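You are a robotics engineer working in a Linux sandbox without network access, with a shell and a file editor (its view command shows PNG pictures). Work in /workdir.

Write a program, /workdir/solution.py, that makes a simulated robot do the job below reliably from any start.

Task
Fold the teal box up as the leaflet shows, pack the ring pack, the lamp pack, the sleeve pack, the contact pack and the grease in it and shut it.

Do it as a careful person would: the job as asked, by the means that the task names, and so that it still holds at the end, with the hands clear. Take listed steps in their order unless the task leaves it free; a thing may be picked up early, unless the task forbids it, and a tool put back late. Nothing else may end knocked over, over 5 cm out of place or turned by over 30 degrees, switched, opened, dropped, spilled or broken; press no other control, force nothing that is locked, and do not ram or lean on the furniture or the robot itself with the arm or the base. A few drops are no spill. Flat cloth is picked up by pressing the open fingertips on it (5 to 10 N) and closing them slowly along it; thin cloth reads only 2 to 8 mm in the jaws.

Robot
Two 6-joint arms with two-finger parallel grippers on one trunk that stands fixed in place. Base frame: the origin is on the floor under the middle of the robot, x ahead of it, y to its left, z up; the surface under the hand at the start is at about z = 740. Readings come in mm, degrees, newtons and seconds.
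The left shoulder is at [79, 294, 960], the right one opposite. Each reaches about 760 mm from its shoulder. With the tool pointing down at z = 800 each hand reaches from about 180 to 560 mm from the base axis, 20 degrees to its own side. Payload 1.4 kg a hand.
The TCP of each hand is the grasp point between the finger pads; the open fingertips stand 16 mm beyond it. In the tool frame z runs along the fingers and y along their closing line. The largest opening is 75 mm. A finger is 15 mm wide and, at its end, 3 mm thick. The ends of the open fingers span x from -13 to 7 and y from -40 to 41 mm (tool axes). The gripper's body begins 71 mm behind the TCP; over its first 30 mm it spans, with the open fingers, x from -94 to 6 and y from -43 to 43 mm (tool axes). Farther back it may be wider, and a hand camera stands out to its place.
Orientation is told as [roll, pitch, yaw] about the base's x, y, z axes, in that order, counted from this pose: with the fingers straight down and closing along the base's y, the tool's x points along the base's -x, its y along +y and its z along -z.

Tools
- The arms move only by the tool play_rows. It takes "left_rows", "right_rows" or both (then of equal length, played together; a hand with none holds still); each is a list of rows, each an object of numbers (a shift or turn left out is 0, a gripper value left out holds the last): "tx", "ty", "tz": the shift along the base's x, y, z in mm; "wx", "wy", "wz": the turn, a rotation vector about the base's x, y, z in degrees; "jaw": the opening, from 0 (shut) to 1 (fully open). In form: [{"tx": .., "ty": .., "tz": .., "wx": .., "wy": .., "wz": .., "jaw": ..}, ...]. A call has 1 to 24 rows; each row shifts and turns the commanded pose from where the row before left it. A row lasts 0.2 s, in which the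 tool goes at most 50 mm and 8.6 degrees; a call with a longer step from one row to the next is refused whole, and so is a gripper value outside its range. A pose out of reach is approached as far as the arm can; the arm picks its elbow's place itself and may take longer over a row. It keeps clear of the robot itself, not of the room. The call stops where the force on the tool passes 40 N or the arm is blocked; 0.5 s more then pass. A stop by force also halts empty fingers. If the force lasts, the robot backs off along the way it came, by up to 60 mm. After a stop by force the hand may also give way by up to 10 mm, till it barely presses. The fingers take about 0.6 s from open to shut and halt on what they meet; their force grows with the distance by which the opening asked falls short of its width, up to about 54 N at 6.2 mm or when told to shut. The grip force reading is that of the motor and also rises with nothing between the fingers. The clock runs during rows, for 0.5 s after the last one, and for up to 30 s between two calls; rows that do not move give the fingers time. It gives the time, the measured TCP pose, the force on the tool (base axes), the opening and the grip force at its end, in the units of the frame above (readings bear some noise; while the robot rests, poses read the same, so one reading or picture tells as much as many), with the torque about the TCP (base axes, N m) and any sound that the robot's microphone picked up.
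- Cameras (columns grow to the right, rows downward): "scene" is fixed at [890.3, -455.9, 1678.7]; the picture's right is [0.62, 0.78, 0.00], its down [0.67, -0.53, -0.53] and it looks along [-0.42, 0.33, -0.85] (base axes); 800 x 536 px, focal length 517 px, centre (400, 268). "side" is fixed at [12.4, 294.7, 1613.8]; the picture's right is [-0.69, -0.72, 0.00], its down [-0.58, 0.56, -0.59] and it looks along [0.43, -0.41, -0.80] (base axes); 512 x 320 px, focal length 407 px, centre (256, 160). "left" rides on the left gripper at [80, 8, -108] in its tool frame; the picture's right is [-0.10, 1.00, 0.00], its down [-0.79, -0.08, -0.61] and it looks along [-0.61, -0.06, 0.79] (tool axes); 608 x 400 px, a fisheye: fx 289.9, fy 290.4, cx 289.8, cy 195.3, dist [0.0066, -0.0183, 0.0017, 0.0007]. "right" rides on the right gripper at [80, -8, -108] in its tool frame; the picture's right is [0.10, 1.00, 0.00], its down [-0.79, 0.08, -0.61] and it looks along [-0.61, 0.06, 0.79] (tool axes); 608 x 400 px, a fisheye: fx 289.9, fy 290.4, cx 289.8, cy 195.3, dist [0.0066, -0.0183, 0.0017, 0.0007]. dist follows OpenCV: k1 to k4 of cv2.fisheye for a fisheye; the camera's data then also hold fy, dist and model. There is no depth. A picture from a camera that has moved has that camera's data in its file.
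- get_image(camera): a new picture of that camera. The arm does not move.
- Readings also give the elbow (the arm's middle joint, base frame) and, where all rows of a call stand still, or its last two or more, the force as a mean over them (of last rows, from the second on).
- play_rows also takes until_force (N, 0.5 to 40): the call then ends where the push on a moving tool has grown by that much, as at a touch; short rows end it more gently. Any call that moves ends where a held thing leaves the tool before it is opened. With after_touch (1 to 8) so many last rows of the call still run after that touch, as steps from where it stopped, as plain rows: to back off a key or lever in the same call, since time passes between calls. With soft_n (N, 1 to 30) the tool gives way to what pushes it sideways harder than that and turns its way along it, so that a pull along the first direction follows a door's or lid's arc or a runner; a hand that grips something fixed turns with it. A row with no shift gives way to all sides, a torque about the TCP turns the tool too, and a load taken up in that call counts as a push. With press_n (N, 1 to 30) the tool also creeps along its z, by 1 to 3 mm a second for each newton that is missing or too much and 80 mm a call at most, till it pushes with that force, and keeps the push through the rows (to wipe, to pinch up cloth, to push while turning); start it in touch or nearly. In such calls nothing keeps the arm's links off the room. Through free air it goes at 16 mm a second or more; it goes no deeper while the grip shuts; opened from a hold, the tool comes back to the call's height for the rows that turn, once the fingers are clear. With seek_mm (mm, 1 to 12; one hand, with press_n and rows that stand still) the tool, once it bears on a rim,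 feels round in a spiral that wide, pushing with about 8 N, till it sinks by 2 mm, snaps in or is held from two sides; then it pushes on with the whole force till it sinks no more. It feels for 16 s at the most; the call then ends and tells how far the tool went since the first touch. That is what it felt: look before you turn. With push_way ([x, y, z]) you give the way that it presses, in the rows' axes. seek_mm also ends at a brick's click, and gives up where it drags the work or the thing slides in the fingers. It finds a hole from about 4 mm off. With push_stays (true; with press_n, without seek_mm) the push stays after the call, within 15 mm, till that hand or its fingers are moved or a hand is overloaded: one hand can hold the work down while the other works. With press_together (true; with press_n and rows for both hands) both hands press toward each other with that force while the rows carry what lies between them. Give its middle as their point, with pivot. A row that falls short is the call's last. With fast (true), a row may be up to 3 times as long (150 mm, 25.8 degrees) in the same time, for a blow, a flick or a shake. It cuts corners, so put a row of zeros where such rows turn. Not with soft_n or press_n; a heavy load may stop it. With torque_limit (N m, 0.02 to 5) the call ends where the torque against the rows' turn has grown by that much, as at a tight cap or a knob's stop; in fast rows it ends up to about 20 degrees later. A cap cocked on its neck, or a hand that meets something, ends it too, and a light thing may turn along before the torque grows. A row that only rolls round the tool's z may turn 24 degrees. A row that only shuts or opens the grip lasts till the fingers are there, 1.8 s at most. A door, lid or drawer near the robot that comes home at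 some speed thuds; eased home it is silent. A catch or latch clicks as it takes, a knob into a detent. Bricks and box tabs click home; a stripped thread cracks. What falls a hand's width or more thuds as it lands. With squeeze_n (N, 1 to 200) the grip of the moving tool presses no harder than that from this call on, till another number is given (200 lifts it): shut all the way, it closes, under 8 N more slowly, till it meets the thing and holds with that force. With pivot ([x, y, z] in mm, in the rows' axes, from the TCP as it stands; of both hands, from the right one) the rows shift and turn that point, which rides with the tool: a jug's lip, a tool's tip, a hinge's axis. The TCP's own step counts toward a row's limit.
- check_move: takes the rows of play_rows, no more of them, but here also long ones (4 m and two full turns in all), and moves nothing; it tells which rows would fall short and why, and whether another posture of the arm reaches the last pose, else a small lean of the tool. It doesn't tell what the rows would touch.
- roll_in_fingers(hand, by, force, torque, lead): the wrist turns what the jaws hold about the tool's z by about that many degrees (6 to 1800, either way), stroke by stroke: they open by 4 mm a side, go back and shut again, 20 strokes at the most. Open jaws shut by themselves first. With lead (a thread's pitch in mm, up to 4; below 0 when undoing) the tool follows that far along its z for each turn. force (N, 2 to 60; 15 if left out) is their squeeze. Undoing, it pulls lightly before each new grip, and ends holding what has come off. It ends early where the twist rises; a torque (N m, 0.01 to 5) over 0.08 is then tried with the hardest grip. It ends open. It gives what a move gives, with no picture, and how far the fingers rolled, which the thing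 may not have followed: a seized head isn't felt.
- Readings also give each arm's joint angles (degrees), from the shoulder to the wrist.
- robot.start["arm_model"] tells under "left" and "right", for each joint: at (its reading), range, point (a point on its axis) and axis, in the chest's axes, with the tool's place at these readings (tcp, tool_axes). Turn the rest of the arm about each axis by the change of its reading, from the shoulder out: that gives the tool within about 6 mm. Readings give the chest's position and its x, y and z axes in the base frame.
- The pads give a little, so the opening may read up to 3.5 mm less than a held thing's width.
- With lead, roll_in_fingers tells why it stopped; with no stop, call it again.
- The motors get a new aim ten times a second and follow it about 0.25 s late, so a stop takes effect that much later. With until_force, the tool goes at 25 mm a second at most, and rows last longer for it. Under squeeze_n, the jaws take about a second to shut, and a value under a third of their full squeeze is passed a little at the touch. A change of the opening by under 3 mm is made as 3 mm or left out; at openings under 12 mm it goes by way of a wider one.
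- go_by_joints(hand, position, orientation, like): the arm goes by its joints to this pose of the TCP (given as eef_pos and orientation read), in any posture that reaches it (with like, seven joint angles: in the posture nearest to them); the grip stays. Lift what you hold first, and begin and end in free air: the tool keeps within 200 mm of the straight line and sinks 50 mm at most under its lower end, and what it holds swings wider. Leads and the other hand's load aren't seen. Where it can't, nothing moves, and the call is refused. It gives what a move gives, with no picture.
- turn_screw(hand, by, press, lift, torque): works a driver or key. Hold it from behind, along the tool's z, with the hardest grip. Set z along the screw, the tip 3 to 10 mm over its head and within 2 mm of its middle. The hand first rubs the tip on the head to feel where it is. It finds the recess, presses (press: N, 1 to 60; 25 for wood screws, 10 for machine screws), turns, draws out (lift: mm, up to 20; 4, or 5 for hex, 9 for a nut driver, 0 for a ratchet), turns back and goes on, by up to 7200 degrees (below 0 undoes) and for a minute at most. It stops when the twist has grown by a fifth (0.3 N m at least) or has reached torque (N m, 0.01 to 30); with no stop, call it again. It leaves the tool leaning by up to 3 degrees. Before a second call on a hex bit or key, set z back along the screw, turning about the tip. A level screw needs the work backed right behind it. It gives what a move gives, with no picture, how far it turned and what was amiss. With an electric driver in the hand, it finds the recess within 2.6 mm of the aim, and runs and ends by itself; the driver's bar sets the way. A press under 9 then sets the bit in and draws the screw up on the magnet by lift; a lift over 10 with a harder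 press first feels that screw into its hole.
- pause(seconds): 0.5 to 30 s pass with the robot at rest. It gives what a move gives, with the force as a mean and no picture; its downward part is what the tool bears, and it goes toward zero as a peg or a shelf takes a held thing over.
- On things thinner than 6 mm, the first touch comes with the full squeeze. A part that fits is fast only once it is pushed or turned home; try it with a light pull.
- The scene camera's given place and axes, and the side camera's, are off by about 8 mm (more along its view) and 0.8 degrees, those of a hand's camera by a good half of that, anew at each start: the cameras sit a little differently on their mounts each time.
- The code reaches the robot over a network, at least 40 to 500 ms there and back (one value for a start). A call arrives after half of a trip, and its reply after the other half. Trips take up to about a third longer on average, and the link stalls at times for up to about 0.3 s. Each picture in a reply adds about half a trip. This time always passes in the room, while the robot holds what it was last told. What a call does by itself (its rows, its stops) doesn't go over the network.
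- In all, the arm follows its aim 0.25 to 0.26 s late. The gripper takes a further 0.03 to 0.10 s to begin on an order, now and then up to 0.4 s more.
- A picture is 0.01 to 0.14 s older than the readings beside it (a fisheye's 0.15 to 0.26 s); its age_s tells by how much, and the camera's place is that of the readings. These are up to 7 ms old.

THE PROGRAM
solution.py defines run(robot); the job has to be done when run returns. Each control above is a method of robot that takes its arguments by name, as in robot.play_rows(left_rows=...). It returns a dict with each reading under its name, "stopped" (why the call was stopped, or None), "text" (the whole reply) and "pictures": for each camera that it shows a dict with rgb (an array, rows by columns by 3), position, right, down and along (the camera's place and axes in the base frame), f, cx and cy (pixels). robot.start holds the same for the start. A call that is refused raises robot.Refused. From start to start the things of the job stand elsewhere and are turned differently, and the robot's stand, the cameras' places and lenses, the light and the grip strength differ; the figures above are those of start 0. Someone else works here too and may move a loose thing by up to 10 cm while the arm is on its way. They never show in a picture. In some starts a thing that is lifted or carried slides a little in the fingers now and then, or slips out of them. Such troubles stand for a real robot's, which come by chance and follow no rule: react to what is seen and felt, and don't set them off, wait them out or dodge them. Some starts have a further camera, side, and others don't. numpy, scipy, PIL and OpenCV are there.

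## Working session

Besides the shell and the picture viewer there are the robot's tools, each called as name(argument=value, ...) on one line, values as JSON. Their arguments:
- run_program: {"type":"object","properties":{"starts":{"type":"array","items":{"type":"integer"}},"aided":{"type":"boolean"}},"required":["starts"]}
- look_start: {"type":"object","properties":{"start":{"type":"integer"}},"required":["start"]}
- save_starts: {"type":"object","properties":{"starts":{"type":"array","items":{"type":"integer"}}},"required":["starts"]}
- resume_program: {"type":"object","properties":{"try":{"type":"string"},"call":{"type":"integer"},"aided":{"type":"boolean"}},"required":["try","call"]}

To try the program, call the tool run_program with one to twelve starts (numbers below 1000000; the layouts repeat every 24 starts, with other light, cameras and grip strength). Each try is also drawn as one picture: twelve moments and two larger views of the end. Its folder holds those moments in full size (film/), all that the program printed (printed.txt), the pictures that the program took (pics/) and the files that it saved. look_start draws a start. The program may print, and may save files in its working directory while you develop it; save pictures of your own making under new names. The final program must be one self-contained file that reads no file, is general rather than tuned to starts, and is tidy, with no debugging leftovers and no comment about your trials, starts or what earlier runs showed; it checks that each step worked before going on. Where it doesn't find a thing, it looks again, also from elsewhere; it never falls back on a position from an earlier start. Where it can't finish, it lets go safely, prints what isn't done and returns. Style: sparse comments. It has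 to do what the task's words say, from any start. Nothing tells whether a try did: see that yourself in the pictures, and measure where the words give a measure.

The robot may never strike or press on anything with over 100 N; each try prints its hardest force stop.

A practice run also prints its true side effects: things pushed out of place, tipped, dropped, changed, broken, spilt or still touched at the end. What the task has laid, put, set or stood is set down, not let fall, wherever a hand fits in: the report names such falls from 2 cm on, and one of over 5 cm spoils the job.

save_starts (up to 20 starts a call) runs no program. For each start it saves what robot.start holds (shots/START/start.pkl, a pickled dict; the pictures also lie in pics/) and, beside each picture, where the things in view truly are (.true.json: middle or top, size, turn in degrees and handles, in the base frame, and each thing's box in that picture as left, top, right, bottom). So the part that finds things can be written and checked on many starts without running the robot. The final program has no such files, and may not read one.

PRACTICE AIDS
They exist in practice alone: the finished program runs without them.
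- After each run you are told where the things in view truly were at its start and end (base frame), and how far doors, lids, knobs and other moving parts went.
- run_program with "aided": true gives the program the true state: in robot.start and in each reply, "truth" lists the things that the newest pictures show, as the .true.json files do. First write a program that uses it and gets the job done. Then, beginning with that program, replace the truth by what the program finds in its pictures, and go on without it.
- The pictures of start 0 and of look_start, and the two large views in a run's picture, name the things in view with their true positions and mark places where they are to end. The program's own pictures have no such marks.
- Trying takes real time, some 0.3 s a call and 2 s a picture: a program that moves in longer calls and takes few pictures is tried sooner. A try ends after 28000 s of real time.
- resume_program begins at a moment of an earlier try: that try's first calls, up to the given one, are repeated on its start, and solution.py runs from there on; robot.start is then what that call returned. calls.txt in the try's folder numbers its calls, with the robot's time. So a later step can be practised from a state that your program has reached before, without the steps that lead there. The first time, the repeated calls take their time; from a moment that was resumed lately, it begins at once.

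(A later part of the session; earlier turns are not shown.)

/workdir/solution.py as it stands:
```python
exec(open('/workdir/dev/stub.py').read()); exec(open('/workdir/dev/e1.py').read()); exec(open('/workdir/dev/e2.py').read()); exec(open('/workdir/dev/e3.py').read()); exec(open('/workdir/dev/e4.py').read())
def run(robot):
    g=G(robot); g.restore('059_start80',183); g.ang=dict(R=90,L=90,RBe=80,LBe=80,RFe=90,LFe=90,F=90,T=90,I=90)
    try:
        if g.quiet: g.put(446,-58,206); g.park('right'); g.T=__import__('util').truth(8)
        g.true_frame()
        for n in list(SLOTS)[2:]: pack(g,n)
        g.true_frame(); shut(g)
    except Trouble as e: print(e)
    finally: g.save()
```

```bash
cd /workdir && cat dev/e3.py dev/e4.py; cat dev/build.py dev/geom.py dev/pl.py dev/t.py dev/stub.py
```

```text
def attitude(roll,nose):
    T=turn(Y,roll)@turn(X,nose); O=vec(103*np.sign(roll),-88,0); return T,O-T@O
def put(att,w):
    T,t=attitude(*att); return Way(t+T@w.point,T@w.R,w.jaw,w.force,w.at)
FL={'near':(vec(97.1,240,1.5),0),'far':(vec(-97.1,240,1.5),180),'flap':(vec(0,303,1.5),90)}
def face(name,a,body,jaw=None,back=0,r=22,pitch=0,sag=0):
    O,out=FL[name]; u=heading(out)*np.cos(np.radians(a))+Z*np.sin(np.radians(a))
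    return Way(O+u*(r+back)-Z*sag,astride(out,body,a-90,pitch),jaw,at=TIP)
def grip_front(x=-30,pitch=-15): return Way(vec(x,-83.3,26),astride(270,-90,0,pitch),at=TIP)
def take_front(g,w):
    g.fly(left=[Way(w.point-w.R[:,2]*75,w.R,44,at=TIP)]); g.go(left=[w],step=20); g.go(left=[Way(jaw=0)]*5,squeeze_n=200)
def slide(g,w,goal,yaw):
    d,a=g.offset(goal,yaw)
    g.go(left=[Way(turn(Z,a*k)@w.point+d*k,turn(Z,a*k)@w.R) for k in np.linspace(0,1,6)[1:]]+[Way(),Way(jaw=40),Way(),Way()],step=25)
    if g.quiet: g.put(*goal,yaw)
    g.true_frame()
def bend(g,grip,name,att,first,last,body,end=None,sag=10):
    end=end or att; mix=lambda k:tuple(np.array(att)*(1-k)+np.array(end)*k)
    O,out=FL[name]; w=put(att,face(name,0,body,sag=sag,r=30)); R=put(att,face(name,first,body)).R
    g.go(left=[put((att[0]*k,att[1]*k),grip) for k in (.25,.5,.75,1)],step=20)
    g.fly(right=[Way(w.point-R[:,2]*70,R,64,at=TIP)])
    g.go(right=[Way(w.point-R[:,2]*30),Way(w.point)],step=20)
    g.go(right=[Way(jaw=0)]*2+[put(att,face(name,first,body,sag=sag))]*4,squeeze_n=200)
    ks=np.linspace(0,1,int((last-first)/7)+1)[1:]
    g.go(right=[put(mix(k),face(name,first+(last-first)*k,body,sag=sag*(1-k))) for k in ks],left=[put(mix(k),grip) for k in ks])
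    rest=.56*last; ks=np.linspace(0,1,int((last-rest)/7)+2)[1:]
    g.go(right=[put(end,face(name,last+(rest-last)*k,body)) for k in ks]+[Way(jaw=30)]*3+[put(end,face(name,rest,body,30,60))])
    g.go(left=[put((end[0]*k,end[1]*k),grip) for k in (.6,.3,0)],step=20)
def lay(g,name,R,start=60,r=30,press=9):
    O,out=FL[name]; e=heading(out); W=[]
    for a in list(range(start,166,15))+[174]:
        c,s=np.cos(np.radians(a)),np.sin(np.radians(a)); u=e*c+Z*s; n=Z*c-e*s
        W.append(Way(O+u*r-n*(1.5+3.5*s),force=n*np.interp(a,(start,110,174),(1,3.5,5))))
    p=O+e*50+Z*20
    g.fly(right=[Way(p+Z*60,R,0,at=TIP)])
    g.go(right=[Way(p)]+W,step=15)
    g.go(right=[Way(force=-Z*press)]*20)
    g.go(right=[Way(),Way(O+Z*33-e*15),Way(O+Z*45+e*20),Way(O+Z*90+e*20)],step=20)
def carry(g,w,goal,yaw):
    d,a=g.offset(goal,yaw); n=int(np.linalg.norm(d)/25+abs(a)/5)+2
    g.go(left=[Way(turn(Z,a*k)@w.point+d*k+Z*3,turn(Z,a*k)@w.R) for k in np.linspace(0,1,n)[1:]],step=25)
    g.origin=vec(*goal,TABLE); g.axes=turn(Z,yaw); g.go(left=[w])
def bend(g,grip,name,att,end,pitch,first=38,last=130,body=90,sag=8):
    mix=lambda k:tuple(np.array(att)*(1-k)+np.array(end)*k); F=lambda a,**k:face(name,a,body,pitch=pitch,**k)
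    w=put(att,F(0,sag=sag,r=30)); R=put(att,F(first)).R
    g.go(left=[put((att[0]*k,att[1]*k),grip) for k in (.25,.5,.75,1)],step=20)
    g.fly(right=[Way(w.point-R[:,2]*60,R,64,at=TIP)])
    g.go(right=[Way(w.point-R[:,2]*30),Way(w.point)],step=20)
    g.go(right=[Way(jaw=0)]*2+[put(att,F(first,sag=sag))]*4,squeeze_n=200)
    ks=np.linspace(0,1,int((last-first)/7)+1)[1:]
    g.go(right=[put(mix(k),F(first+(last-first)*k,sag=sag*(1-k))) for k in ks],left=[put(mix(k),grip) for k in ks])
    rest=.56*last; ks=np.linspace(0,1,int((last-rest)/7)+2)[1:]
    g.go(right=[put(end,F(last+(rest-last)*k)) for k in ks]+[Way(jaw=30)]*3+[put(end,F(rest,jaw=30,back=45))])
    g.go(right=[Way(g.tip('right')+Z*40)])
    g.go(left=[put((end[0]*k,end[1]*k),grip) for k in (.6,.3,0)],step=20)
def lay(g,name,start=60,r=30,press=9,dwell=20):
    O,out=FL[name]; O=O-Y*10*(name!='flap'); e=heading(out); W=[]
    for a in list(range(start,166,15))+[174]:
        c,s=np.cos(np.radians(a)),np.sin(np.radians(a)); u=e*c+Z*s; n=Z*c-e*s
        W.append(Way(O+u*r-n*(1.5+3.5*s),force=n*np.interp(a,(start,110,174),(0,3.5,5))))
    p=O+e*45+Z*24
    _,*best=max((min(12,*(g.ease('right',Way(q,astride(out,b,ro,pi),at=TIP)) for q in (p,p+Z*60,W[-1].point)))-.1*abs(ro+10)-.1*abs(pi),b,ro,pi) for b in (90,-90) for ro in range(-30,31,10) for pi in range(-30,31,10))
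    print('lay',_,best); R=astride(out,*best)
    g.fly(right=[Way(p+Z*60,R,0,at=TIP)])
    g.go(right=[Way(p)]+W,step=15)
    g.go(right=[Way(force=-Z*press)]*dwell)
    g.go(right=[Way(),Way(O+Z*33-e*15),Way(O+Z*45+e*20),Way(O+Z*90+e*20)],step=20)
def shove(g,h,p,way,force,extra=0,tol=3,most=30):
    for k in range(4):
        g.go(**{h:[Way(p+way*extra,force=force)]},step=12)
        short=(p-g.tip(h))@way
        if short<tol: break
        extra=min(extra+short*1.1,most)
    return extra
def lay(g,name,press=9,dwell=20):
    O,out=FL[name]; O=O-Y*5*(name!='flap'); e=heading(out)
    p=O+e*45+Z*30
    _,*best=max((min(12,*(g.ease('right',Way(q,astride(out,b,ro,pi),at=TIP)) for q in (p,p+Z*60,O-e*50)))-.1*abs(ro+10)-.1*abs(pi),b,ro,pi) for b in (90,-90) for ro in range(-30,31,10) for pi in range(-30,31,10))
    print('lay',_,best); R=astride(out,*best)
    g.fly(right=[Way(p+Z*55,R,0,at=TIP)])
    g.go(right=[Way(p),Way(O+e*15+Z*30)],step=15)
    x=shove(g,'right',O-e*15+Z*30,-e,-e*2.5-Z*1)
    x=shove(g,'right',O-e*28+Z*21,-e,-e*3-Z*3,x)
    g.go(right=[Way(O-e*(29+x*k)+Z*z,force=-e*f-Z*5) for z,k,f in ((15,.8,2.2),(10,.6,1.4),(6,.4,.7))],step=6)
    g.go(right=[Way(force=-Z*press)]*dwell)
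    g.go(right=[Way(O+Z*25-e*20),Way(O+Z*38+e*10),Way(O+Z*50+e*35),Way(O+Z*85+e*35)],step=20)
def lidway(B,L,s,x,roll,pitch=0,off=7,force=None):
    u=lambda a:vec(0,np.cos(np.radians(a)),np.sin(np.radians(a))); n=u(B+L-90)
    return Way(vec(x,86.4,1.5)+52.8*u(B)+s*u(B+L)+n*off,astride(0,90,roll,0)@turn(Y,pitch),force=force,at=TIP)
def raise_back(g):
    w=grip_front(25,-12); take_front(g,w)
    g.go(left=[put((0,k),w) for k in (3,6,10)],step=15)
    R=astride(0,90,-55,0)
    g.fly(right=[Way(vec(150,225,70),R,0,at=TIP)])
    g.go(right=[Way(vec(130,225,25)),Way(vec(60,225,15))],step=20)
    g.go(left=[w],right=[Way(vec(60,220,35))],step=10)
    g.go(right=[lidway(B,L,85,60,-55) for B,L in ((25,3),(40,5),(55,8),(70,12),(82,16))],step=20)
    g.go(right=[lidway(90,25,85,60,-55,force=-Y*1.5),Way(force=-Y*1.5)],step=20)
    g.go(right=[lidway(B,L,85,60,-55,off=20) for B,L in ((75,10),(55,5),(40,0))],step=20)
def shut(g):
    R=astride(270,-90,-40,-15)
    g.go(left=[Way(jaw=40)]*3+[Way(g.tip('left')+Z*70)])
    g.fly(left=[Way(vec(10,-125,70),R,0,at=TIP)]); g.go(left=[Way(vec(10,-105,35)),Way(vec(10,-92,30))],step=15)
    g.go(right=[lidway(B,L,s,x,ro) for B,L,s,x,ro in ((50,5,100,60,-55),(65,10,105,60,-55),(78,18,110,60,-55),(85,30,115,50,-48),(87,42,120,40,-40))],step=20)
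    g.go(right=[lidway(B,L,s,x,ro,off=4) for B,L,s,x,ro in ((88,54,120,30,-32),(88,66,120,20,-25))],step=15)
    g.go(right=[lidway(88,78,120,20,-25,off=3)],step=10)
    g.go(right=[lidway(90,86,120,20,-25,off=2)],step=10)
    g.go(right=[lidway(90,90,120,20,-25,off=1.5,force=-Z*6)],step=10)
    g.go(right=[lidway(90,90,120,20,-25,off=1.5,force=-Z*12-Y*4)],left=[Way(force=Y*4)],step=10)
    g.go(right=[Way(force=-Z*20-Y*4)]*4,step=10)
    g.go(right=[Way(),Way(g.tip('right')+Z*100)],left=[Way(),Way(g.tip('left')-Y*40)],step=15)
    g.call('pause',seconds=3)
def back_ear(g,s,first=0,r=38,z=16):
    O=vec(s*101.5,83,z); W=[]
    for a in list(range(first,166,15))+[174]:
        c,n=np.cos(np.radians(a)),np.sin(np.radians(a)); u=vec(-s*n,c,0); m=vec(s*c,n,0)
        W.append(Way(O+u*r+m*5,force=-m*np.interp(a,(130,174),(1.5,3))))
    p=W[0].point+turn(Z,s*first)@vec(s*22,0,0); R=slant(g,'right',[p,W[-1].point],270,32)
    g.fly(right=[Way(p+Z*75,R,0,at=TIP)])
    g.go(right=[Way(p+Z*10),Way(p)]+W+[Way(force=W[-1].force)]*4,step=20)
    q=O+vec(-s*40,-38,0)
    g.go(right=[Way(q),Way(q+vec(-s*35,5,0)),Way(q+vec(-s*35,5,80))],step=25)
def lidframe(B,L):
    return vec(0,86.4,1.5)+turn(X,B)@Y*52.8,turn(X,B+L)
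def wing_grip(s,B,L,phi,jaw=None,back=0):
    O,T=lidframe(B,L); S=turn(Y,-s*10); R=T@S@turn(X,-phi)@tool(270)
    return Way(O+T@(vec(s*97.1,72,0)+S@Z*24)-R[:,2]*back,R,jaw,at=TIP)
def raise_back(g,s=-1,p0=40,p1=62):
    g.fly(right=[wing_grip(s,0,0,p0,40,65)]); g.go(right=[wing_grip(s,0,0,p0)],step=20)
    g.go(right=[Way(jaw=0)]*6,squeeze_n=20)
    W=lambda B,L,**k:wing_grip(s,B,L,np.interp(B+L,(20,105),(p0,p1)),**k)
    g.go(right=[W(B,B/7) for B in range(7,92,7)]+[Way()]*8,step=20)
    g.go(right=[W(B,B/7) for B in range(84,48,-7)]+[Way(jaw=30)]*3+[W(49,7,back=65)],squeeze_n=200)
def lidway(B,L,tilt,s=125,x=0,off=5,force=None):
    O,T=lidframe(B,L); return Way(O+T@vec(x,s,-off),astride(90,90,-tilt,0),force=force,at=TIP)
def shut(g):
    R=astride(270,-90,-40,-10)
    g.fly(left=[Way(vec(10,-125,80),R,0,at=TIP)]); g.go(left=[Way(vec(10,-105,35)),Way(vec(10,-93,30))],step=15)
    w=lidway(45,5,50,off=22); g.fly(right=[Way(w.point+vec(0,50,70),w.R,0,at=TIP)])
    g.go(right=[w]+[lidway(*a) for a in ((55,8,48),(65,12,45),(78,18,42),(85,30,38),(87,42,34))],step=20)
    g.go(right=[lidway(*a,off=3) for a in ((88,54,30),(88,66,26))],step=15)
    g.go(right=[lidway(88,78,24,off=3)],step=10)
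    g.go(right=[lidway(90,86,22,off=2)],step=10)
    g.go(right=[lidway(90,90,22,off=1.5,force=-Z*6)],step=10)
    g.go(right=[lidway(90,90,22,off=1.5,force=-Z*12-Y*4)],left=[Way(force=Y*4)],step=10)
    g.go(right=[Way(force=-Z*20-Y*4)]*4,step=10)
    g.go(right=[Way(),Way(g.tip('right')+Z*100)],left=[Way(),Way(g.tip('left')-Y*40)],step=15)
    g.call('pause',seconds=3)
def lidway(B,L,tilt,s=120,x=20,off=5,force=None):
    O,T=lidframe(B,L); return Way(O+T@vec(x,s,-off),astride(30,90,-tilt,0),force=force,at=TIP)
def raise_back(g,w):
    g.go(left=[put((0,k),w) for k in (4,8,12)],step=15)
    R=astride(30,90,-52,0); p=vec(62,220,14); u=heading(210)
    g.fly(right=[Way(p-u*65+Z*120,R,0,at=TIP)])
    g.go(right=[Way(p-u*65+Z*12),Way(p)],step=20)
    g.go(left=[put((0,k),w) for k in (8,4,0)],right=[Way(p+Z*25)],step=10)
    g.go(right=[lidway(B,B/7,52,75,55) for B in (25,40,55,70,82)],step=20)
    g.go(right=[lidway(90,20,52,75,55,force=-Y*1.5),Way(force=-Y*1.5)],step=20)
    g.go(right=[lidway(B,L,52,100,55,off=22) for B,L in ((75,10),(55,5),(42,0))]+[Way(vec(90,270,150))],step=20)
def shut(g):
    R=astride(270,-90,-40,-10)
    g.fly(left=[Way(vec(10,-125,80),R,0,at=TIP)]); g.go(left=[Way(vec(10,-105,35)),Way(vec(10,-93,30))],step=15)
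    w=lidway(42,3,48,x=50,off=18); g.fly(right=[Way(w.point+vec(70,50,40),w.R,0,at=TIP)])
    g.go(right=[w]+[lidway(B,L,t,x=x) for B,L,t,x in ((55,8,48,50),(65,12,45,45),(78,18,42,40),(85,30,38,30),(87,42,34,20))],step=20)
    g.go(right=[lidway(*a,off=3) for a in ((88,54,30),(88,66,26))],step=15)
    g.go(right=[lidway(88,78,24,off=3)],step=10)
    g.go(right=[lidway(90,86,22,off=2)],step=10)
    g.go(right=[lidway(90,90,22,off=1.5,force=-Z*6)],step=10)
    g.go(right=[lidway(90,90,22,off=1.5,force=-Z*12-Y*4)],left=[Way(force=Y*4)],step=10)
    g.go(right=[Way(force=-Z*20-Y*4)]*4,step=10)
    g.go(right=[Way(),Way(g.tip('right')+Z*100)],left=[Way(),Way(g.tip('left')-Y*40)],step=15)
    g.call('pause',seconds=3)
def shut(g,w):
    R=astride(30,90,-52,0); p=vec(62,230,25); u=heading(210)
    g.fly(right=[Way(p-u*65+Z*120,R,0,at=TIP)])
    g.go(right=[Way(p-u*65+Z*5),Way(p)],step=20)
    g.go(right=[lidway(B,B/7,52,100,55) for B in (28,42,56,70,82)]+[lidway(88,24,46,110,45)],step=20)
    R=astride(270,-90,-40,-10)
    g.go(left=[Way(jaw=40)]*3+[Way(w.point+Z*50),Way(w.point+vec(0,-60,50),jaw=0),Way(vec(10,-105,35),R),Way(vec(10,-93,30))],step=30); g.true_frame()
    g.go(right=[lidway(*a,off=3) for a in ((88,42,36),(88,54,30),(88,66,26))],step=15)
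    g.go(right=[lidway(88,78,24,off=3)],step=10)
    g.go(right=[lidway(90,86,22,off=2)],step=10)
    g.go(right=[lidway(90,90,22,off=1.5,force=-Z*6)],step=10)
    g.go(right=[lidway(90,90,22,off=1.5,force=-Z*12-Y*4)],left=[Way(force=Y*4)],step=10)
    g.go(right=[Way(force=-Z*20-Y*4)]*4,step=10)
    g.go(right=[Way(),Way(g.tip('right')+Z*100)],left=[Way(),Way(g.tip('left')-Y*40)],step=15)
    g.call('pause',seconds=3)
ITEMS={'ring pack':(66,48,20),'lamp pack':(66,40,22),'sleeve pack':(60,36,20),'contact pack':(64,32,18),'grease':(49,49,21)}
SLOTS={'ring pack':(-59,-20,0),'lamp pack':(4,-28,0),'sleeve pack':(62,40,0),'contact pack':(62,-34,0),'grease':(2,42,0)}
def grasp(p,out,pitch,up=0,jaw=None):
    R=astride(out,90,0,pitch); return Way(p+Z*up-R[:,2]*min(up,25)*0,R,jaw,at=TIP)
def clear_of_walls(w):
    edges=[w.R@vec(x,0,-1) for x in (0,-.6)]
    P=[w.point+w.R[:,0]*s*8+e*(58-w.point[2])/e[2] for e,s in zip(edges,(1,-1))]
    C=[w.point+w.R@vec(x,0,-106) for x in range(60,103,7)]
    return all(abs(p[0])<92 and -73<p[1]<72 for p in P) and all(c[2]>60 or c[1]<-98 for c in C)
def pack(g,name):
    t=g.T[name]; p=g.local(vec(*t['centre']))*[1,1,0]+Z*7; yaw=t['yaw']-bearing(g.axes[:,0]); width=ITEMS[name][1]
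    x,y,o=SLOTS[name]; q=vec(x,y,10); best=(-99,); rnd=name=='grease'
    for h in HANDS:
        for pitch in range(-14,36,7):
            def opt(p,outs,ok=lambda w:True):
                return max([(min(10,*(g.ease(h,grasp(p,a,pitch,up)) for up in (0,85))),a) for a in outs if ok(grasp(p,a,pitch))]+[(-99,0)])
            a=opt(p,range(0,360,30) if rnd else (yaw+90,yaw-90)); b=opt(q,(o,o+180),clear_of_walls)
            best=max(best,(min(a[0],b[0])-.05*abs(pitch),h,pitch,a[1],b[1]))
    print(name,best); _,h,pitch,a,b=best
    g.fly(**{h:[grasp(p,a,pitch,85,width+20)]})
    g.go(**{h:[grasp(p,a,pitch,30)]},step=25); g.trim(h)
    g.go(**{h:[grasp(p,a,pitch,15),grasp(p,a,pitch)]},step=12)
    g.go(**{h:[Way(jaw=0)]*6},squeeze_n=12); q[2]=g.tip(h)[2]+1; g.arms[h].lag*=0
    g.go(**{h:[grasp(p,a,pitch,80)]},step=20)
    g.fly(**{h:[grasp(q,b,pitch,80)]})
    g.go(**{h:[grasp(q,b,pitch,35)]},step=20); g.trim(h)
    g.go(**{h:[grasp(q,b,pitch,15),grasp(q,b,pitch,0),Way()]},step=10)
    g.go(**{h:[Way(jaw=width+9)]*3+[grasp(q,b,pitch,30),grasp(q,b,pitch,90)]},step=20); g.arms[h].lag*=0
    if h=='right': g.park(h)
    t=g.T[name]; print(name,g.local(vec(*t['centre'])),wrap(t['yaw']-bearing(g.axes[:,0])),t['tilt'])
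def lidway(B,L,tilt,s=120,x=20,off=5,force=None):
    O,T=lidframe(B,L); return Way(O+T@vec(x,s,-off),astride(15,90,-tilt,0),force=force,at=TIP)
def shut(g):
    R=astride(270,-90,-45,0)
    g.fly(left=[Way(vec(-10,-125,80),R,0,at=TIP)]); g.go(left=[Way(vec(-10,-105,35)),Way(vec(-10,-93,30))],step=15)
    R=astride(15,90,-52,0); p=vec(62,230,25); u=heading(195)
    g.fly(right=[Way(p-u*65+Z*120,R,0,at=TIP)])
    g.go(right=[Way(p-u*65+Z*5),Way(p)],step=20)
    g.go(right=[lidway(B,B/7,52,100,55) for B in (28,42,56,70,82)]+[lidway(88,24,46,110,45)],step=20)
    g.go(right=[lidway(*a,off=3) for a in ((88,42,38),(88,54,34),(88,66,30))],step=15)
    g.go(right=[lidway(88,78,28,off=3)],step=10)
    g.go(right=[lidway(90,86,26,off=2)],step=10)
    g.go(right=[lidway(90,90,26,off=1.5,force=-Z*6)],step=10)
    g.go(right=[lidway(90,90,26,off=1.5,force=-Z*12-Y*4)],left=[Way(force=Y*4)],step=10)
< truncated lines 232-347 >
..._frame()
    g.go(right=[lidway(88,L,t,s,10,off=2,force=-Z*f) for L,t,s,f in ((58,34,100,.5),(67,30,75,1))],step=10); g.true_frame()
    g.go(left=[Way(vec(10,-90,75))],step=10)
    g.go(left=[Way(vec(10,-71,74),force=Y*1.7)],right=[Way(force=-Z*1.6-Y*.7)],step=8)
    for L in (73,79): g.go(right=[lidway(88,L,28,75,10,off=2,force=-Z*2-Y*.7)],step=6)
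    g.go(left=[Way(vec(10,-100,80)),Way(vec(10,-140,100))],step=15); g.true_frame()
    g.go(right=[lidway(90,90,26,75,10,off=1.5,force=-Z*4)],step=8)
    g.go(right=[Way(force=-Z*12)]*24,step=10)
    g.go(right=[Way(),Way(g.tip('right')+Z*10)],step=15)
    g.go(right=[Way(g.tip('right')+Z*100)],step=15)
    for k in (3,10): g.call('pause',seconds=k)
def urge(g,h,way,u,extra=0,tol=2,most=40):
    for k in range(5):
        g.go(**{h:[Way(way.point+u*extra,way.R,way.jaw,way.force,way.at)]},step=8)
        short=(way.point-g.tip(h,way.at))@u
        if short<tol: break
        extra=min(extra+short*1.1,most)
    return extra
def shut(g):
    R=tool(90,52,90); p=vec(10,-90,30); A=vec(-6,0,16); R2=tool(90,40,90)
    g.fly(left=[Way(p+vec(0,-35,90),R,70,at=A)]); g.go(left=[Way(p+vec(0,-20,16)),Way(p+vec(0,2,16))],step=15)
    R=astride(15,90,-52,0); p=vec(62,230,25); u=heading(195)
    g.fly(right=[Way(p-u*65+Z*120,R,0,at=TIP)])
    g.go(right=[Way(p-u*65+Z*5),Way(p)],step=20)
    g.go(right=[lidway(B,B/7,52,s,x) for B,s,x in ((28,100,55),(42,105,55),(56,115,45),(70,125,35))],step=20)
    g.go(right=[lidway(82,12,50,130,25),lidway(88,24,46,130,15)],left=[Way(force=Y*1)],step=20); g.true_frame()
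    g.go(right=[lidway(88,L,t,s,12,off=3) for L,t,s in ((36,42,125),(48,38,115))],step=15)
    g.go(left=[Way(vec(10,-130,50)),Way(vec(10,-125,76),R2)],step=20); g.true_frame()
    g.go(right=[lidway(90,58,36,105,12,off=2,force=-Z)],step=10)
    x=urge(g,'right',lidway(90,66,34,95,12,off=2,force=-Z*1.5),-Z); g.true_frame()
    g.go(left=[Way(vec(10,-90,77))],step=10)
    urge(g,'left',Way(vec(10,-68,77),force=Y*2,at=A),Y)
    x=urge(g,'right',lidway(90,79,32,95,12,off=2,force=-Z*2.5),-Z,x)
    g.go(left=[Way(vec(10,-100,80)),Way(vec(10,-140,100))],step=15); g.true_frame()
    g.go(right=[lidway(90,90,30,95,12,off=1.5,force=-Z*7)],step=8)
    g.go(right=[Way(force=-Z*12)]*24,step=10)
    g.go(right=[Way(),Way(g.tip('right')+Z*10)],step=15)
    g.go(right=[Way(g.tip('right')+Z*100)],step=15)
    for k in (3,10): g.call('pause',seconds=k)
"""dev: exec the src parts into one namespace and add logging"""
import glob,os,re,sys,pickle,time
def source(parts=None):
    return '\n\n'.join(open(f).read() for f in sorted(glob.glob('/workdir/src/[a-z]_*.py')) if parts is None or os.path.basename(f)[0] in parts)
SHORT={'right front ear':'RFe','left front ear':'LFe','right back ear':'RBe','left back ear':'LBe','right side':'R','left side':'L','front wall':'F','wall top':'T','inner wall':'I','back wall':'B','lid':'Lid','right lid wing':'Rw','left lid wing':'Lw','lid flap':'Flap'}
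def logged(Base,ns):
    import numpy as np
    np.set_printoptions(precision=1,suppress=True,linewidth=200)
    class G(Base):
        quiet=False
        def __init__(s,robot):
            sys.stdout=open('out.txt','w',buffering=1); s.no=int(re.search(r'start(\d+)',os.getcwd()).group(1)); s.T={}; s.n=0; s.log=[]; s.pics=[]; s.seen=[]; s.tag=''; s.moved=[]; s.states={}
            if 'left_eef_pos' not in robot.start: robot.start=dict(robot.start,**robot.pause(seconds=.5)); s.n+=1
            super().__init__(robot)
        def cached_cal(s):
            f=f'/workdir/dev/cache/cal{s.no}.pkl'
            for h,x in pickle.load(open(f,'rb')).items(): s.arms[h].errors=x; s.resync(h)
        def take(s,r):
            if 'truth' in r: s.seen=[t['name'] for t in r['truth']]
            for t in r.get('truth',[]): s.T[t['name']]=t
            s.log.append({k:v for k,v in r.items() if k!='pictures'})
            return super().take(r)
        def call(s,name,**a):
            r=super().call(name,**a); s.n+=1
            s.states[s.n]=pickle.dumps(dict({k:v for k,v in s.__dict__.items() if k not in('robot','log','pics','states','read','want','arms','n','old')},want={h:w.__dict__ for h,w in s.want.items()},arms={h:m.__dict__ for h,m in s.arms.items()},read={k:v for k,v in s.read.items() if k!='pictures'}))
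            if name=='get_image':
                s.pics.append(dict(r['pictures'][a['camera']],cam=a['camera'],n=s.n,q={h:m.q for h,m in s.arms.items()},errors={h:m.errors for h,m in s.arms.items()},T=dict(s.T),seen=list(s.seen),tag=s.tag))
            ex=[l for l in r['text'].split('\n') if l and not re.match(r'(time|left_|right_|chest|left joints|right joints|stopped|taken)',l)]
            hs=[h for h in s.arms if h+'_rows' in a]
            fn=[f.function for f in __import__('inspect').stack()[1:6] if f.function not in('play','move','fly','call')][:1]
            o=f"#{s.n} {fn[0] if fn else ''} {s.tag} t={s.read['time']:.0f} {r.get('stopped') or ''} {ex or ''}" if name!='get_image' else f"#{s.n} pic {a['camera']}"
            for h in hs:
                w=s.want[h]; t=s.tip(h,w.at); o+=f" {h[0]}{t.round().astype(int)} e{(t-s.local(w.point)).round().astype(int)} F{(s.read[h+'_ft_force']@s.axes).round().astype(int)} o{s.read[h+'_opening']:.0f}/{s.read[h+'_finger_force']:.0f}"
            b=s.T.get('teal box')
            if b: o+=f" | {b['centre'][0]:.0f},{b['centre'][1]:.0f},{b['yaw']%360:.0f}"+(f" t{b['tilt']} z{b['centre'][2]:.0f}" if b['tilt'] or b['centre'][2]>742 else '')+' '
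            now={SHORT.get(n[9:],n[9:]):round(s.T[n]['now']) for n in sorted(s.seen) if 'now' in s.T[n]}
            old=s.__dict__.setdefault('old',{}); o+=' '.join(f"{k}={v}" for k,v in now.items() if v!=old.get(k,0)); old.update(now)
            print(re.sub(r' +',' ',o).replace('[ ','['),flush=True); s.tag=''
            return r
        def true_frame(s):
            b=s.T['teal box']; s.origin=ns['vec'](*b['centre'][:2],740); s.axes=ns['turn'](ns['Z'],b['yaw'])
        def now(s,name): return s.T.get('teal box '+name,{}).get('now',0)
        def save(s): pickle.dump((s.log,s.pics),open('log.pkl','wb')); pickle.dump(s.states,open('states.pkl','wb'))
        def restore(s,run,n):
            d=pickle.loads(pickle.load(open(f'/workdir/runs/{run}/states.pkl','rb'))[n])
            for h,w in d.pop('want').items(): s.want[h].__dict__.update(w)
            for h,m in d.pop('arms').items(): s.arms[h].__dict__.update(m)
            s.__dict__.update(d); s.n=n
    return G
"""offline clearance check: fake robot + point models"""
import numpy as np, build
from scipy.spatial import cKDTree
ns={}; exec(build.source('a'),ns); Arm=ns['Arm']; turn=ns['turn']; X,Y,Z=np.eye(3); from flat import OUT
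from scipy.spatial.transform import Rotation as Rot
def boxpts(lo,hi,d=10):
    g=np.stack(np.meshgrid(*[np.linspace(a,b,max(2,int((b-a)/d)+2)) for a,b in zip(lo,hi)]),-1).reshape(-1,3)
    return g[((g==lo)|(g==hi)).any(1)]
def cyl(a,b,r,d=12):
    u=(b-a)/np.linalg.norm(b-a); v=np.cross(u,[.3,.5,.81]); v/=np.linalg.norm(v); w=np.cross(u,v); t=np.linspace(0,2*np.pi,int(6.3*r/d)+3)
    ring=np.outer(np.cos(t),v)+np.outer(np.sin(t),w)
    return np.concatenate([c+ring*r for c in np.linspace(a,b,int(np.linalg.norm(b-a)/d)+2)]+[c+ring*r/2 for c in (a,b)])
FIN=np.array([(x,y,z) for z in np.linspace(16,-71,16) for x in np.linspace(-np.interp(-z,(-16,31,44,52),(8,45,62,92)),7,int(3+(16-z)/8)) for y in (0,min(26,(16-z)*.36))])
BODY=np.concatenate([boxpts((-94,-43,-101),(6,43,-71)),cyl(np.array([-44,0,-101.]),np.array([-44,0,-200.]),31),boxpts((60,-26,-130),(102,26,-90)),cyl(np.array([-15,0,-140.]),np.array([80,0,-112.]),8)])
def hand(arm,q,jaw,fingers=True,body=True):
    p,R,P,A=arm.chain(q); o=[]
    if fingers: o+=[(FIN*[1,s,1]+Y*s*(jaw/2+2))@R.T+p for s in(1,-1)]
    if body:
        w=A[4]*-arm.sign; o+=[BODY@R.T+p,cyl(P[4],P[4]+w*95,31),cyl(P[3]-A[3]*35,P[3]+A[3]*35,32),cyl(P[3],P[4]+w*60,25),cyl(P[3],P[2],28,20)]
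    return np.concatenate(o)
PAN={ # parent, hinge point, outward, polygon
'base':(None,None,None,[(-100,-85),(100,-85),(100,85),(-100,85)]),
'F':('base',(0,-86.8),(0,-1),[(-102,-87),(102,-87),(102,-139),(-102,-139)]),'T':('F',(0,-139.7),(0,-1),[(-98,-140),(98,-140),(98,-146),(-98,-146)]),
'I':('T',(0,-146.5),(0,-1),[(-98,-147),(98,-147),(96,-199),(-96,-199)]),'B':('base',(0,86.4),(0,1),[(-102,87),(102,87),(102,139),(-102,139)]),
'Lid':('B',(0,139.2),(0,1),[(-97,140),(97,140),(97,303),(-97,303)]),'Flap':('Lid',(0,303),(0,1),[(-92,303),(92,303),(81,350),(-81,350)])}
for n,s in(('R',1),('L',-1)):
    PAN[n]=('base',(101.5*s,0),(s,0),[(101.5*s,-84),(155*s,-84),(155*s,84),(101.5*s,84)])
    PAN[n+'w']=('Lid',(97.1*s,0),(s,0),[(97*s,146),(122*s,162),(143*s,198),(143*s,281),(97*s,297)])
    for e,t in(('Fe',-1),('Be',1)): PAN[n+e]=(n,(0,83*t),(0,t),[(105*s,83*t),(105*s,143.5*t),(143*s,143.5*t),(153.5*s,123*t),(153.5*s,83*t)])
def fill(poly):
    import cv2; P=np.array(poly,np.float32); g=np.stack(np.meshgrid(np.arange(P[:,0].min(),P[:,0].max(),6),np.arange(P[:,1].min(),P[:,1].max(),6)),-1).reshape(-1,2)
    g=[p for p in g if cv2.pointPolygonTest(P,tuple(map(float,p)),False)>0]+[p for a,b in zip(P,np.roll(P,1,0)) for p in np.linspace(a,b,int(np.linalg.norm(a-b)/4)+2)]
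    return np.c_[np.array(g),np.full(len(g),1.5)]
PTS={n:fill(v[3]) for n,v in PAN.items()}
def panels(ang):
    out={}
    for n in PAN:
        P=PTS[n]; m=n
        while PAN[m][0]:
            par,h,u,_=PAN[m]; h=np.array([*h,1.5]); P=(P-h)@turn(np.cross([*u,0],Z),ang.get(m,0)).T+h; m=par
        out[n]=P
    return out
class Fake:
    def __init__(s):
        s.arms={h:Arm(h) for h in('left','right')}; s.pose={'left':(np.array([330,200,980.]),ns['tool'](0)),'right':(np.array([320,-200,970.]),ns['tool'](0))}; s.jaw={h:75 for h in s.arms}; s.t=0; s.start=s.reply(); s.trace=[]
    def reply(s):
        r=dict(stopped=None,text='',time=s.t)
        for h,(p,R) in s.pose.items(): r.update({h+'_eef_pos':p,h+'_orientation':Rot.from_matrix(R@ns['tool'](0).T).as_euler('xyz',degrees=True),h+'_opening':s.jaw[h],h+'_finger_force':0,h+'_ft_force':np.zeros(3)})
        return r
    def pause(s,seconds): s.t+=seconds; s.trace=[]; return s.reply()
    def play_rows(s,**k):
        s.trace=[]; n=len(k.get('left_rows') or k.get('right_rows')); s.t+=n*.2+.9
        for i in range(n):
            for h in s.arms:
                if h+'_rows' in k:
                    r=k[h+'_rows'][i]; v=np.array([r.get(a,0) for a in('tx','ty','tz','wx','wy','wz')],float); p,R=s.pose[h]
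                    assert np.linalg.norm(v[:3])<=50 and np.linalg.norm(v[3:])<=8.6,v
                    s.pose[h]=p+v[:3],ns['rotvec'](v[3:])@R; s.jaw[h]=r.get('jaw',s.jaw[h]/75)*75
            s.trace.append((dict(s.pose),dict(s.jaw)))
        return s.reply()
def checked(Base,noff=False):
    """prints per call: ik room, hand-hand gap, gap of hand bodies / fingers to the raised panels"""
    class G(Base):
        ang={}; tag=''; quiet=False
        def __init__(s): super().__init__(Fake()); s.ang={}; s.worst=[999]*3
        def resolve(s,h,w):
            if noff: w=type(w)(w.point,w.R,w.jaw,None,w.at)
            return super().resolve(h,w)
        def call(s,name,**a):
            if name=='get_image': return {}
            r=super().call(name,**a); tr=s.robot.trace; hs=[h for h in s.arms if h+'_rows' in a]
            if not tr: return r
            room=gap=bb=999; who=''; P=panels(s.ang); names=[n for n in P if P[n][:,2].max()>8]
            for pose,jaw in tr[::-2]:
                ik={h:s.arms[h].ik(*pose[h]) for h in s.arms}; room=min([room]+[ik[h][1] for h in hs])
                C={h:hand(s.arms[h],ik[h][0],jaw[h]) for h in ik}; gap=min(gap,cKDTree(C['left']).query(C['right'],distance_upper_bound=150)[0].min())
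                for h in hs:
                    B=s.local(hand(s.arms[h],ik[h][0],jaw[h],False)); t=cKDTree(B)
                    for n,d in [('table',B[:,2].min())]+[(n,t.query(P[n])[0].min()) for n in names]:
                        if d<bb: bb,who=d,h[0]+n
            s.worst=[min(a,b) for a,b in zip(s.worst,(room,gap,bb))]
            fn=[f.function for f in __import__('inspect').stack()[1:6] if f.function not in('play','move','fly','call')][:1]
            if not s.quiet or room<8 or gap<25 or bb<15: print(f"{fn[0]} {s.tag} t={s.robot.t:.0f} room {room:.0f} gap {gap:.0f} body {bb:.0f} {who}")
            s.tag=''; return r
        def true_frame(s): pass
        def put(s,x,y,yaw): s.origin=np.array([x,y,740.]); s.axes=turn(Z,yaw)
    return G
import build,geom,pickle,itertools,sys,warnings,re; warnings.simplefilter('ignore')
src=build.source('af').replace("room = min((510 - span)","self.why = ((510 - span)").replace("        return vec(self.sign * bearing(out)","        room = min(self.why)\n        return vec(self.sign * bearing(out)")
exec(src); [exec(open(f).read(),globals()) for f in ('e1.py','e2.py','e3.py')]; np.set_printoptions(precision=0,suppress=True,linewidth=200)
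from scipy.spatial import cKDTree
G=geom.checked(Folder,False); g=G()
for h,x in pickle.load(open('cache/cal80.pkl','rb')).items(): g.arms[h].errors=x
WHY='span j4 j5 j6 j3 cam plate wrist J4 wall'.split()
def why(h,w):
    a=g.arms[h]; e=g.ease(h,w); a.ik(*a.fk(a.command(g.world(w.point),g.axes@w.R,w.at,None if w.force is None else g.axes@w.force))); return f"{e:.0f}{WHY[int(np.argmin(a.why))]}"
def cloud(h,w,jaw=10):
    a=g.arms[h]; R=g.axes@w.R; return geom.hand(a,a.ik(g.world(w.point)-R@w.at,R)[0],jaw)
def gap(l,r): return cKDTree(cloud('left',l)).query(cloud('right',r),distance_upper_bound=150)[0].min()
import build,geom,time,re
exec(build.source('af')); [exec(open(f).read(),globals()) for f in re.findall(r'dev/(e\d+.py)',open('../solution.py').readline())]; np.set_printoptions(precision=1,suppress=True)
G=geom.checked(Folder,False); G.now=lambda s,n:90; G.quiet=True; geom.ALL=True; G.save=lambda s:0; G.cached_cal=lambda s:0; G.no=80
def restore(g,*a):
    [setattr(g.arms[h],'errors',x) for h,x in __import__('pickle').load(open('cache/cal80.pkl','rb')).items()]; g.park('left','right'); g.put(438,-202,190); p=vec(0,200,3); g.hold('right',p,g.lean('right',p),24); g.ang=dict(R=80,L=80)
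G.restore=restore; G.cached_cal=lambda g:g.put(445,-202,190); bring=lambda *a:0
exec(open('../solution.py').read().split('\n',1)[1].replace('G(robot)','G()').replace('finally: g.save()','finally: print(g.worst)')); run(0)
import sys; sys.path.insert(0,'/workdir/dev')
import build; exec(build.source('af'))
G=build.logged(Folder,globals())
def bring(g,goal,yaw):
    for i in range(3):
        g.true_frame(); d,a=g.offset(goal,yaw)
        if np.linalg.norm(d)<15 and abs(a)<4: break
        g.drag({'left':vec(70,-170,3),'right':vec(-50,130,3)},d,a)
    g.park('left')
def swing(g,*goals):
    for x,y,yaw in goals:
        g.true_frame(); a=bearing(g.axes[:,0])%360
        P=(vec(-20,-120,3),vec(30,130,3)) if a<185 else (vec(-70,-100,3),vec(60,130,3))
        g.drag(dict(zip(HANDS,P)),*g.offset((x,y),yaw))
```

```bash
cd /workdir && sed -n 95,220p dev/e4.py | head -130; echo ------; for r in 048 050 052 053 055 063 065; do echo "== $r"; cat runs/${r}_start80/solution.py | tail -n +2; done
```

```text
    g.go(right=[lidway(B,B/7,52,100,55) for B in (28,42,56,70)],step=20)
    g.go(right=[lidway(82,12,52,100,50),lidway(88,24,46,100,40)],step=20); g.true_frame()
    g.go(right=[lidway(88,L,t,100,off=3) for L,t in ((42,38),(54,34))],step=15); g.true_frame()
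    for L in (62,70,76,81): g.go(right=[lidway(88,L,30,100,off=2,force=-Z*(L-54)/15)],step=8)
    g.go(left=[Way(),Way(g.tip('left',A)+vec(0,-20,6)),Way(g.tip('left',A)+vec(0,-60,30))],step=12)
    g.go(right=[lidway(90,90,26,100,off=1.5,force=-Z*4)],step=10)
    g.go(right=[Way(force=-Z*12)]*24,step=10)
    g.go(right=[Way(),Way(g.tip('right')+Z*10)],step=15)
    g.go(right=[Way(g.tip('right')+Z*100)],step=15)
    for k in (3,10,30): g.call('pause',seconds=k)
def shut(g):
    R=tool(90,52,90); p=vec(10,-90,30); A=vec(-8,0,16); R2=tool(90,40,90)
    g.fly(left=[Way(p+vec(0,-35,70),R,70,at=A)]); g.go(left=[Way(p+vec(0,-20,12)),Way(p+vec(0,2,12))],step=15)
    R=astride(15,90,-52,0); p=vec(62,230,25); u=heading(195)
    g.fly(right=[Way(p-u*65+Z*120,R,0,at=TIP)])
    g.go(right=[Way(p-u*65+Z*5),Way(p)],step=20)
    g.go(right=[lidway(B,B/7,52,100,55) for B in (28,42,56,70)],step=20)
    g.go(right=[lidway(82,12,52,100,50),lidway(88,24,46,100,35)],left=[Way(force=Y*1.5)],step=20); g.true_frame()
    g.go(right=[lidway(88,42,38,90,10,off=3)],step=15)
    g.go(left=[Way(vec(10,-130,50)),Way(vec(10,-125,76),R2)],step=20); g.true_frame()
    g.go(right=[lidway(88,L,t,s,10,off=2,force=-Z*f) for L,t,s,f in ((54,34,80,.5),(67,30,70,1))],step=10); g.true_frame()
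    g.go(left=[Way(vec(10,-90,75))],step=10)
    g.go(left=[Way(vec(10,-71,74),force=Y*1.7)],right=[Way(force=-Z*1.6-Y*.7)],step=8)
    for L in (73,79): g.go(right=[lidway(88,L,28,70,10,off=2,force=-Z*2-Y*.7)],step=6)
    g.go(left=[Way(vec(10,-100,80)),Way(vec(10,-140,100))],step=15); g.true_frame()
    g.go(right=[lidway(90,90,26,75,10,off=1.5,force=-Z*4)],step=8)
    g.go(right=[Way(force=-Z*12)]*24,step=10)
    g.go(right=[Way(),Way(g.tip('right')+Z*10)],step=15)
    g.go(right=[Way(g.tip('right')+Z*100)],step=15)
    for k in (3,10): g.call('pause',seconds=k)
def lidway(B,L,tilt,s=120,x=20,off=5,force=None):
    O,T=lidframe(B,L); return Way(O+T@vec(x,s,-off),astride(np.interp(L,(12,54),(15,55)),90,-tilt,0),force=force,at=TIP)
SLOTS={'ring pack':(-38,44,0),'grease':(38,46,0),'sleeve pack':(-56,-27,0),'contact pack':(57,-26,0),'lamp pack':(1,-25,0)}
def pack(g,name):
    def where():
        t=g.T[name]; return g.local(vec(*t['centre']))*[1,1,0]+Z*7,t['yaw']-bearing(g.axes[:,0])
    g.true_frame(); p,yaw=where(); width=ITEMS[name][1]
    x,y,o=SLOTS[name]; q=vec(x,y,10); best=(-99,); rnd=name=='grease'; h='left'
    for pitch in range(-14,36,7):
        def opt(p,outs,pitch,ok=lambda w:True):
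            return max([(min(10,*(g.ease(h,grasp(p,a,pitch,up)) for up in (0,100))),a) for a in outs if ok(grasp(p,a,pitch))]+[(-99,0)])
        a=opt(p,range(0,360,30) if rnd else (yaw+90,yaw-90),pitch); b=opt(q,(o,o+180),min(pitch,21),clear_of_walls)
        best=max(best,(min(a[0],b[0])-.05*abs(pitch)-.3*max(0,pitch-21),h,pitch,a[1],b[1]))
    print(name,best); _,h,pitch,a,b=best
    g.fly(**{h:[grasp(p,a,pitch,100,width+22)]})
    p,yaw2=where(); a+=0 if rnd else wrap(yaw2-yaw)
    g.go(**{h:[grasp(p,a,pitch,70),grasp(p,a,pitch,35)]},step=25); g.trim(h)
    g.go(**{h:[grasp(p,a,pitch,15),grasp(p,a,pitch)]},step=12)
    g.go(**{h:[Way(jaw=0)]*6},squeeze_n=20); q[2]=g.tip(h)[2]+1; g.arms[h].lag*=0
    g.go(**{h:[grasp(p,a,pitch,100)]},step=25)
    if g.read['left_opening']<width-8 and not g.quiet: return pack(g,name)
    g.fly(**{h:[grasp(q,b,min(pitch,21),100)]})
    g.go(**{h:[grasp(q,b,min(pitch,21),55)]},step=20); g.trim(h)
    g.go(**{h:[grasp(q,b,min(pitch,21),15),grasp(q,b,min(pitch,21),0),Way()]},step=12)
    g.go(**{h:[Way(jaw=width+8)]*3+[grasp(q,b,min(pitch,21),30),grasp(q,b,min(pitch,21),110)]},step=20,squeeze_n=200); g.arms[h].lag*=0
    t=g.T[name]; print(name,g.local(vec(*t['centre'])),wrap(t['yaw']-bearing(g.axes[:,0])),t['tilt'])
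def shut(g):
    R=tool(90,52,90); p=vec(10,-90,30); A=vec(-8,0,16); R2=tool(90,40,90)
    g.fly(left=[Way(p+vec(0,-35,90),R,70,at=A)]); g.go(left=[Way(p+vec(0,-20,16)),Way(p+vec(0,2,16))],step=15)
    R=astride(15,90,-52,0); p=vec(62,230,25); u=heading(195)
    g.fly(right=[Way(p-u*65+Z*120,R,0,at=TIP)])
    g.go(right=[Way(p-u*65+Z*5),Way(p)],step=20)
    g.go(right=[lidway(B,B/7,52,s,x) for B,s,x in ((28,100,55),(42,105,55),(56,115,45),(70,125,35))],step=20)
    g.go(right=[lidway(82,12,50,130,25),lidway(88,24,46,130,15)],left=[Way(force=Y*1)],step=20); g.true_frame()
    g.go(right=[lidway(88,L,t,s,10,off=3) for L,t,s in ((36,42,125),(48,38,115))],step=15)
    g.go(left=[Way(vec(10,-130,50)),Way(vec(10,-125,76),R2)],step=20); g.true_frame()
    g.go(right=[lidway(88,L,t,s,10,off=2,force=-Z*f) for L,t,s,f in ((58,34,100,.5),(67,30,75,1))],step=10); g.true_frame()
    g.go(left=[Way(vec(10,-90,75))],step=10)
    g.go(left=[Way(vec(10,-71,74),force=Y*1.7)],right=[Way(force=-Z*1.6-Y*.7)],step=8)
    for L in (73,79): g.go(right=[lidway(88,L,28,75,10,off=2,force=-Z*2-Y*.7)],step=6)
    g.go(left=[Way(vec(10,-100,80)),Way(vec(10,-140,100))],step=15); g.true_frame()
    g.go(right=[lidway(90,90,26,75,10,off=1.5,force=-Z*4)],step=8)
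    g.go(right=[Way(force=-Z*12)]*24,step=10)
    g.go(right=[Way(),Way(g.tip('right')+Z*10)],step=15)
    g.go(right=[Way(g.tip('right')+Z*100)],step=15)
    for k in (3,10): g.call('pause',seconds=k)
def urge(g,h,way,u,extra=0,tol=2,most=40):
    for k in range(5):
        g.go(**{h:[Way(way.point+u*extra,way.R,way.jaw,way.force,way.at)]},step=8)
        short=(way.point-g.tip(h,way.at))@u
        if short<tol: break
        extra=min(extra+short*1.1,most)
    return extra
def shut(g):
    R=tool(90,52,90); p=vec(10,-90,30); A=vec(-6,0,16); R2=tool(90,40,90)
    g.fly(left=[Way(p+vec(0,-35,90),R,70,at=A)]); g.go(left=[Way(p+vec(0,-20,16)),Way(p+vec(0,2,16))],step=15)
    R=astride(15,90,-52,0); p=vec(62,230,25); u=heading(195)
    g.fly(right=[Way(p-u*65+Z*120,R,0,at=TIP)])
    g.go(right=[Way(p-u*65+Z*5),Way(p)],step=20)
    g.go(right=[lidway(B,B/7,52,s,x) for B,s,x in ((28,100,55),(42,105,55),(56,115,45),(70,125,35))],step=20)
    g.go(right=[lidway(82,12,50,130,25),lidway(88,24,46,130,15)],left=[Way(force=Y*1)],step=20); g.true_frame()
    g.go(right=[lidway(88,L,t,s,12,off=3) for L,t,s in ((36,42,125),(48,38,115))],step=15)
    g.go(left=[Way(vec(10,-130,50)),Way(vec(10,-125,76),R2)],step=20); g.true_frame()
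    g.go(right=[lidway(90,58,36,105,12,off=2,force=-Z)],step=10)
    x=urge(g,'right',lidway(90,66,34,95,12,off=2,force=-Z*1.5),-Z); g.true_frame()
    g.go(left=[Way(vec(10,-90,77))],step=10)
    urge(g,'left',Way(vec(10,-68,77),force=Y*2,at=A),Y)
    x=urge(g,'right',lidway(90,79,32,95,12,off=2,force=-Z*2.5),-Z,x)
    g.go(left=[Way(vec(10,-100,80)),Way(vec(10,-140,100))],step=15); g.true_frame()
    g.go(right=[lidway(90,90,30,95,12,off=1.5,force=-Z*7)],step=8)
    g.go(right=[Way(force=-Z*12)]*24,step=10)
    g.go(right=[Way(),Way(g.tip('right')+Z*10)],step=15)
    g.go(right=[Way(g.tip('right')+Z*100)],step=15)
    for k in (3,10): g.call('pause',seconds=k)
------
== 048
def run(robot):
    g=G(robot); g.restore('047_start80',77); x=22
    try:
        R=astride(270,-90,-4,-24)
        g.go(left=[Way(vec(x,-70,36),R,52,at=TIP),Way(vec(x,-70,20),force=-Z*5),Way(vec(x,-70,8),force=-Z*7),Way(force=-Z*7),Way(force=-Z*7)],step=10)
        g.go(left=[Way(vec(x,-74,9),jaw=36),Way(vec(x,-78,9),jaw=24),Way()],step=10)
        g.go(left=[Way(vec(x,-83,9),jaw=0)]*5,squeeze_n=200)
        g.go(left=[Way(jaw=40)]*4)
        g.go(left=[Way(vec(x,-83,110))],right=[Way(),Way(jaw=35),Way(),Way(),Way(vec(101,60,110))])
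        g.park('left')
    except Trouble as e: print(e)
    finally: g.save()
== 050
def run(robot):
    g=G(robot); g.restore('049_start80',95); g.ang=dict(R=90,L=90,RBe=80,LBe=80,RFe=90,LFe=90,F=90,T=90,I=90)
    try:
        g.true_frame(); g.park('left')
        p=vec(30,-83,57); g.hold('right',p,tool(180,5,190),15)
        for f in (28,36): g.go(right=[Way(force=-Z*f)]*5,step=10)
        g.go(right=[Way(),Way(p+Z*60),Way(vec(0,150,150))])
        w=grip_front(45,-27); take_front(g,w); slide(g,w,(421,-135),193)
        w=grip_front(25,-12); g.go(left=[w]); g.go(left=[Way(jaw=0)]*5)
        bend(g,w,'near',(-19,12),(11,1),0,last=125)
        carry(g,w,(429,-135),177); bend(g,w,'flap',(2,8),(1,2),24)
        carry(g,w,(446,-50),146); bend(g,w,'far',(49,0),(1,7),13,last=135)
    except Trouble as e: print(e)
    finally: g.save()
== 052
def run(robot):
    g=G(robot); g.restore('050_start80',115); g.ang=dict(R=90,L=90,RBe=80,LBe=80,RFe=90,LFe=90,F=90,T=90,I=90)
    try:
        w=grip_front(25,-12)
        if g.quiet: g.put(421,-135,193); g.park('right'); take_front(g,w)
        carry(g,w,(437,-31),164); bend(g,w,'flap',(0,20),(0,2),3)
        carry(g,w,(460,-43),141); bend(g,w,'far',(45,0),(2,7),14,last=135)
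        carry(g,w,(465,-90),183)
        for n in ('far','flap','near'): lay(g,n)
    except Trouble as e: print(e)
    finally: g.save()
== 053
def run(robot):
    g=G(robot); g.restore('052_start80',137); g.ang=dict(R=90,L=90,RBe=80,LBe=80,RFe=90,LFe=90,F=90,T=90,I=90)
    try:
        w=grip_front(25,-12)
        if g.quiet: g.put(465,-90,183); g.park('right'); take_front(g,w)
        g.go(left=[Way(jaw=40)]*3+[Way(w.point+Z*70)]); g.true_frame()
        p=vec(10,40,3); g.hold('left',p,g.lean('left',p),28)
        for n in ('far','flap','near'): lay(g,n)
    except Trouble as e: print(e)
    finally: g.save()
== 055
def run(robot):
    g=G(robot); g.restore('054_start80',167); g.ang=dict(R=90,L=90,RBe=80,LBe=80,RFe=90,LFe=90,F=90,T=90,I=90)
    try:
        w=grip_front(25,-12)
        if g.quiet: g.put(465,-90,183); g.park('right'); take_front(g,w)
        g.go(left=[Way(force=-Z*10)])
        back_ear(g,-1,45); back_ear(g,1,45); g.go(left=[Way()])
        raise_back(g,w); g.go(left=[Way(jaw=40)]*3+[Way(w.point+Z*70)]); g.true_frame(); shut(g)
    except Trouble as e: print(e)
    finally: g.save()
== 063
def run(robot):
    g=G(robot); g.restore('059_start80',183); g.ang=dict(R=90,L=90,RBe=80,LBe=80,RFe=90,LFe=90,F=90,T=90,I=90)
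    try:
        if g.quiet: g.put(446,-58,206); g.park('right'); g.T=__import__('util').truth(8)
        g.true_frame(); w=grip_front(25,-12); take_front(g,w); carry(g,w,(420,-5),208); g.go(left=[Way(jaw=40)]*3+[Way(w.point+Z*100)]); g.park('right')
        for n in SLOTS: pack(g,n)
        g.true_frame(); shut(g)
    except Trouble as e: print(e)
    finally: g.save()
== 065
def run(robot):
    g=G(robot); g.restore('059_start80',183); g.ang=dict(R=90,L=90,RBe=80,LBe=80,RFe=90,LFe=90,F=90,T=90,I=90)
    try:
        if g.quiet: g.put(446,-58,206); g.park('right'); g.T=__import__('util').truth(8)
        g.true_frame()
        for n in list(SLOTS)[2:]: pack(g,n)
        g.true_frame(); shut(g)
    except Trouble as e: print(e)
    finally: g.save()
```

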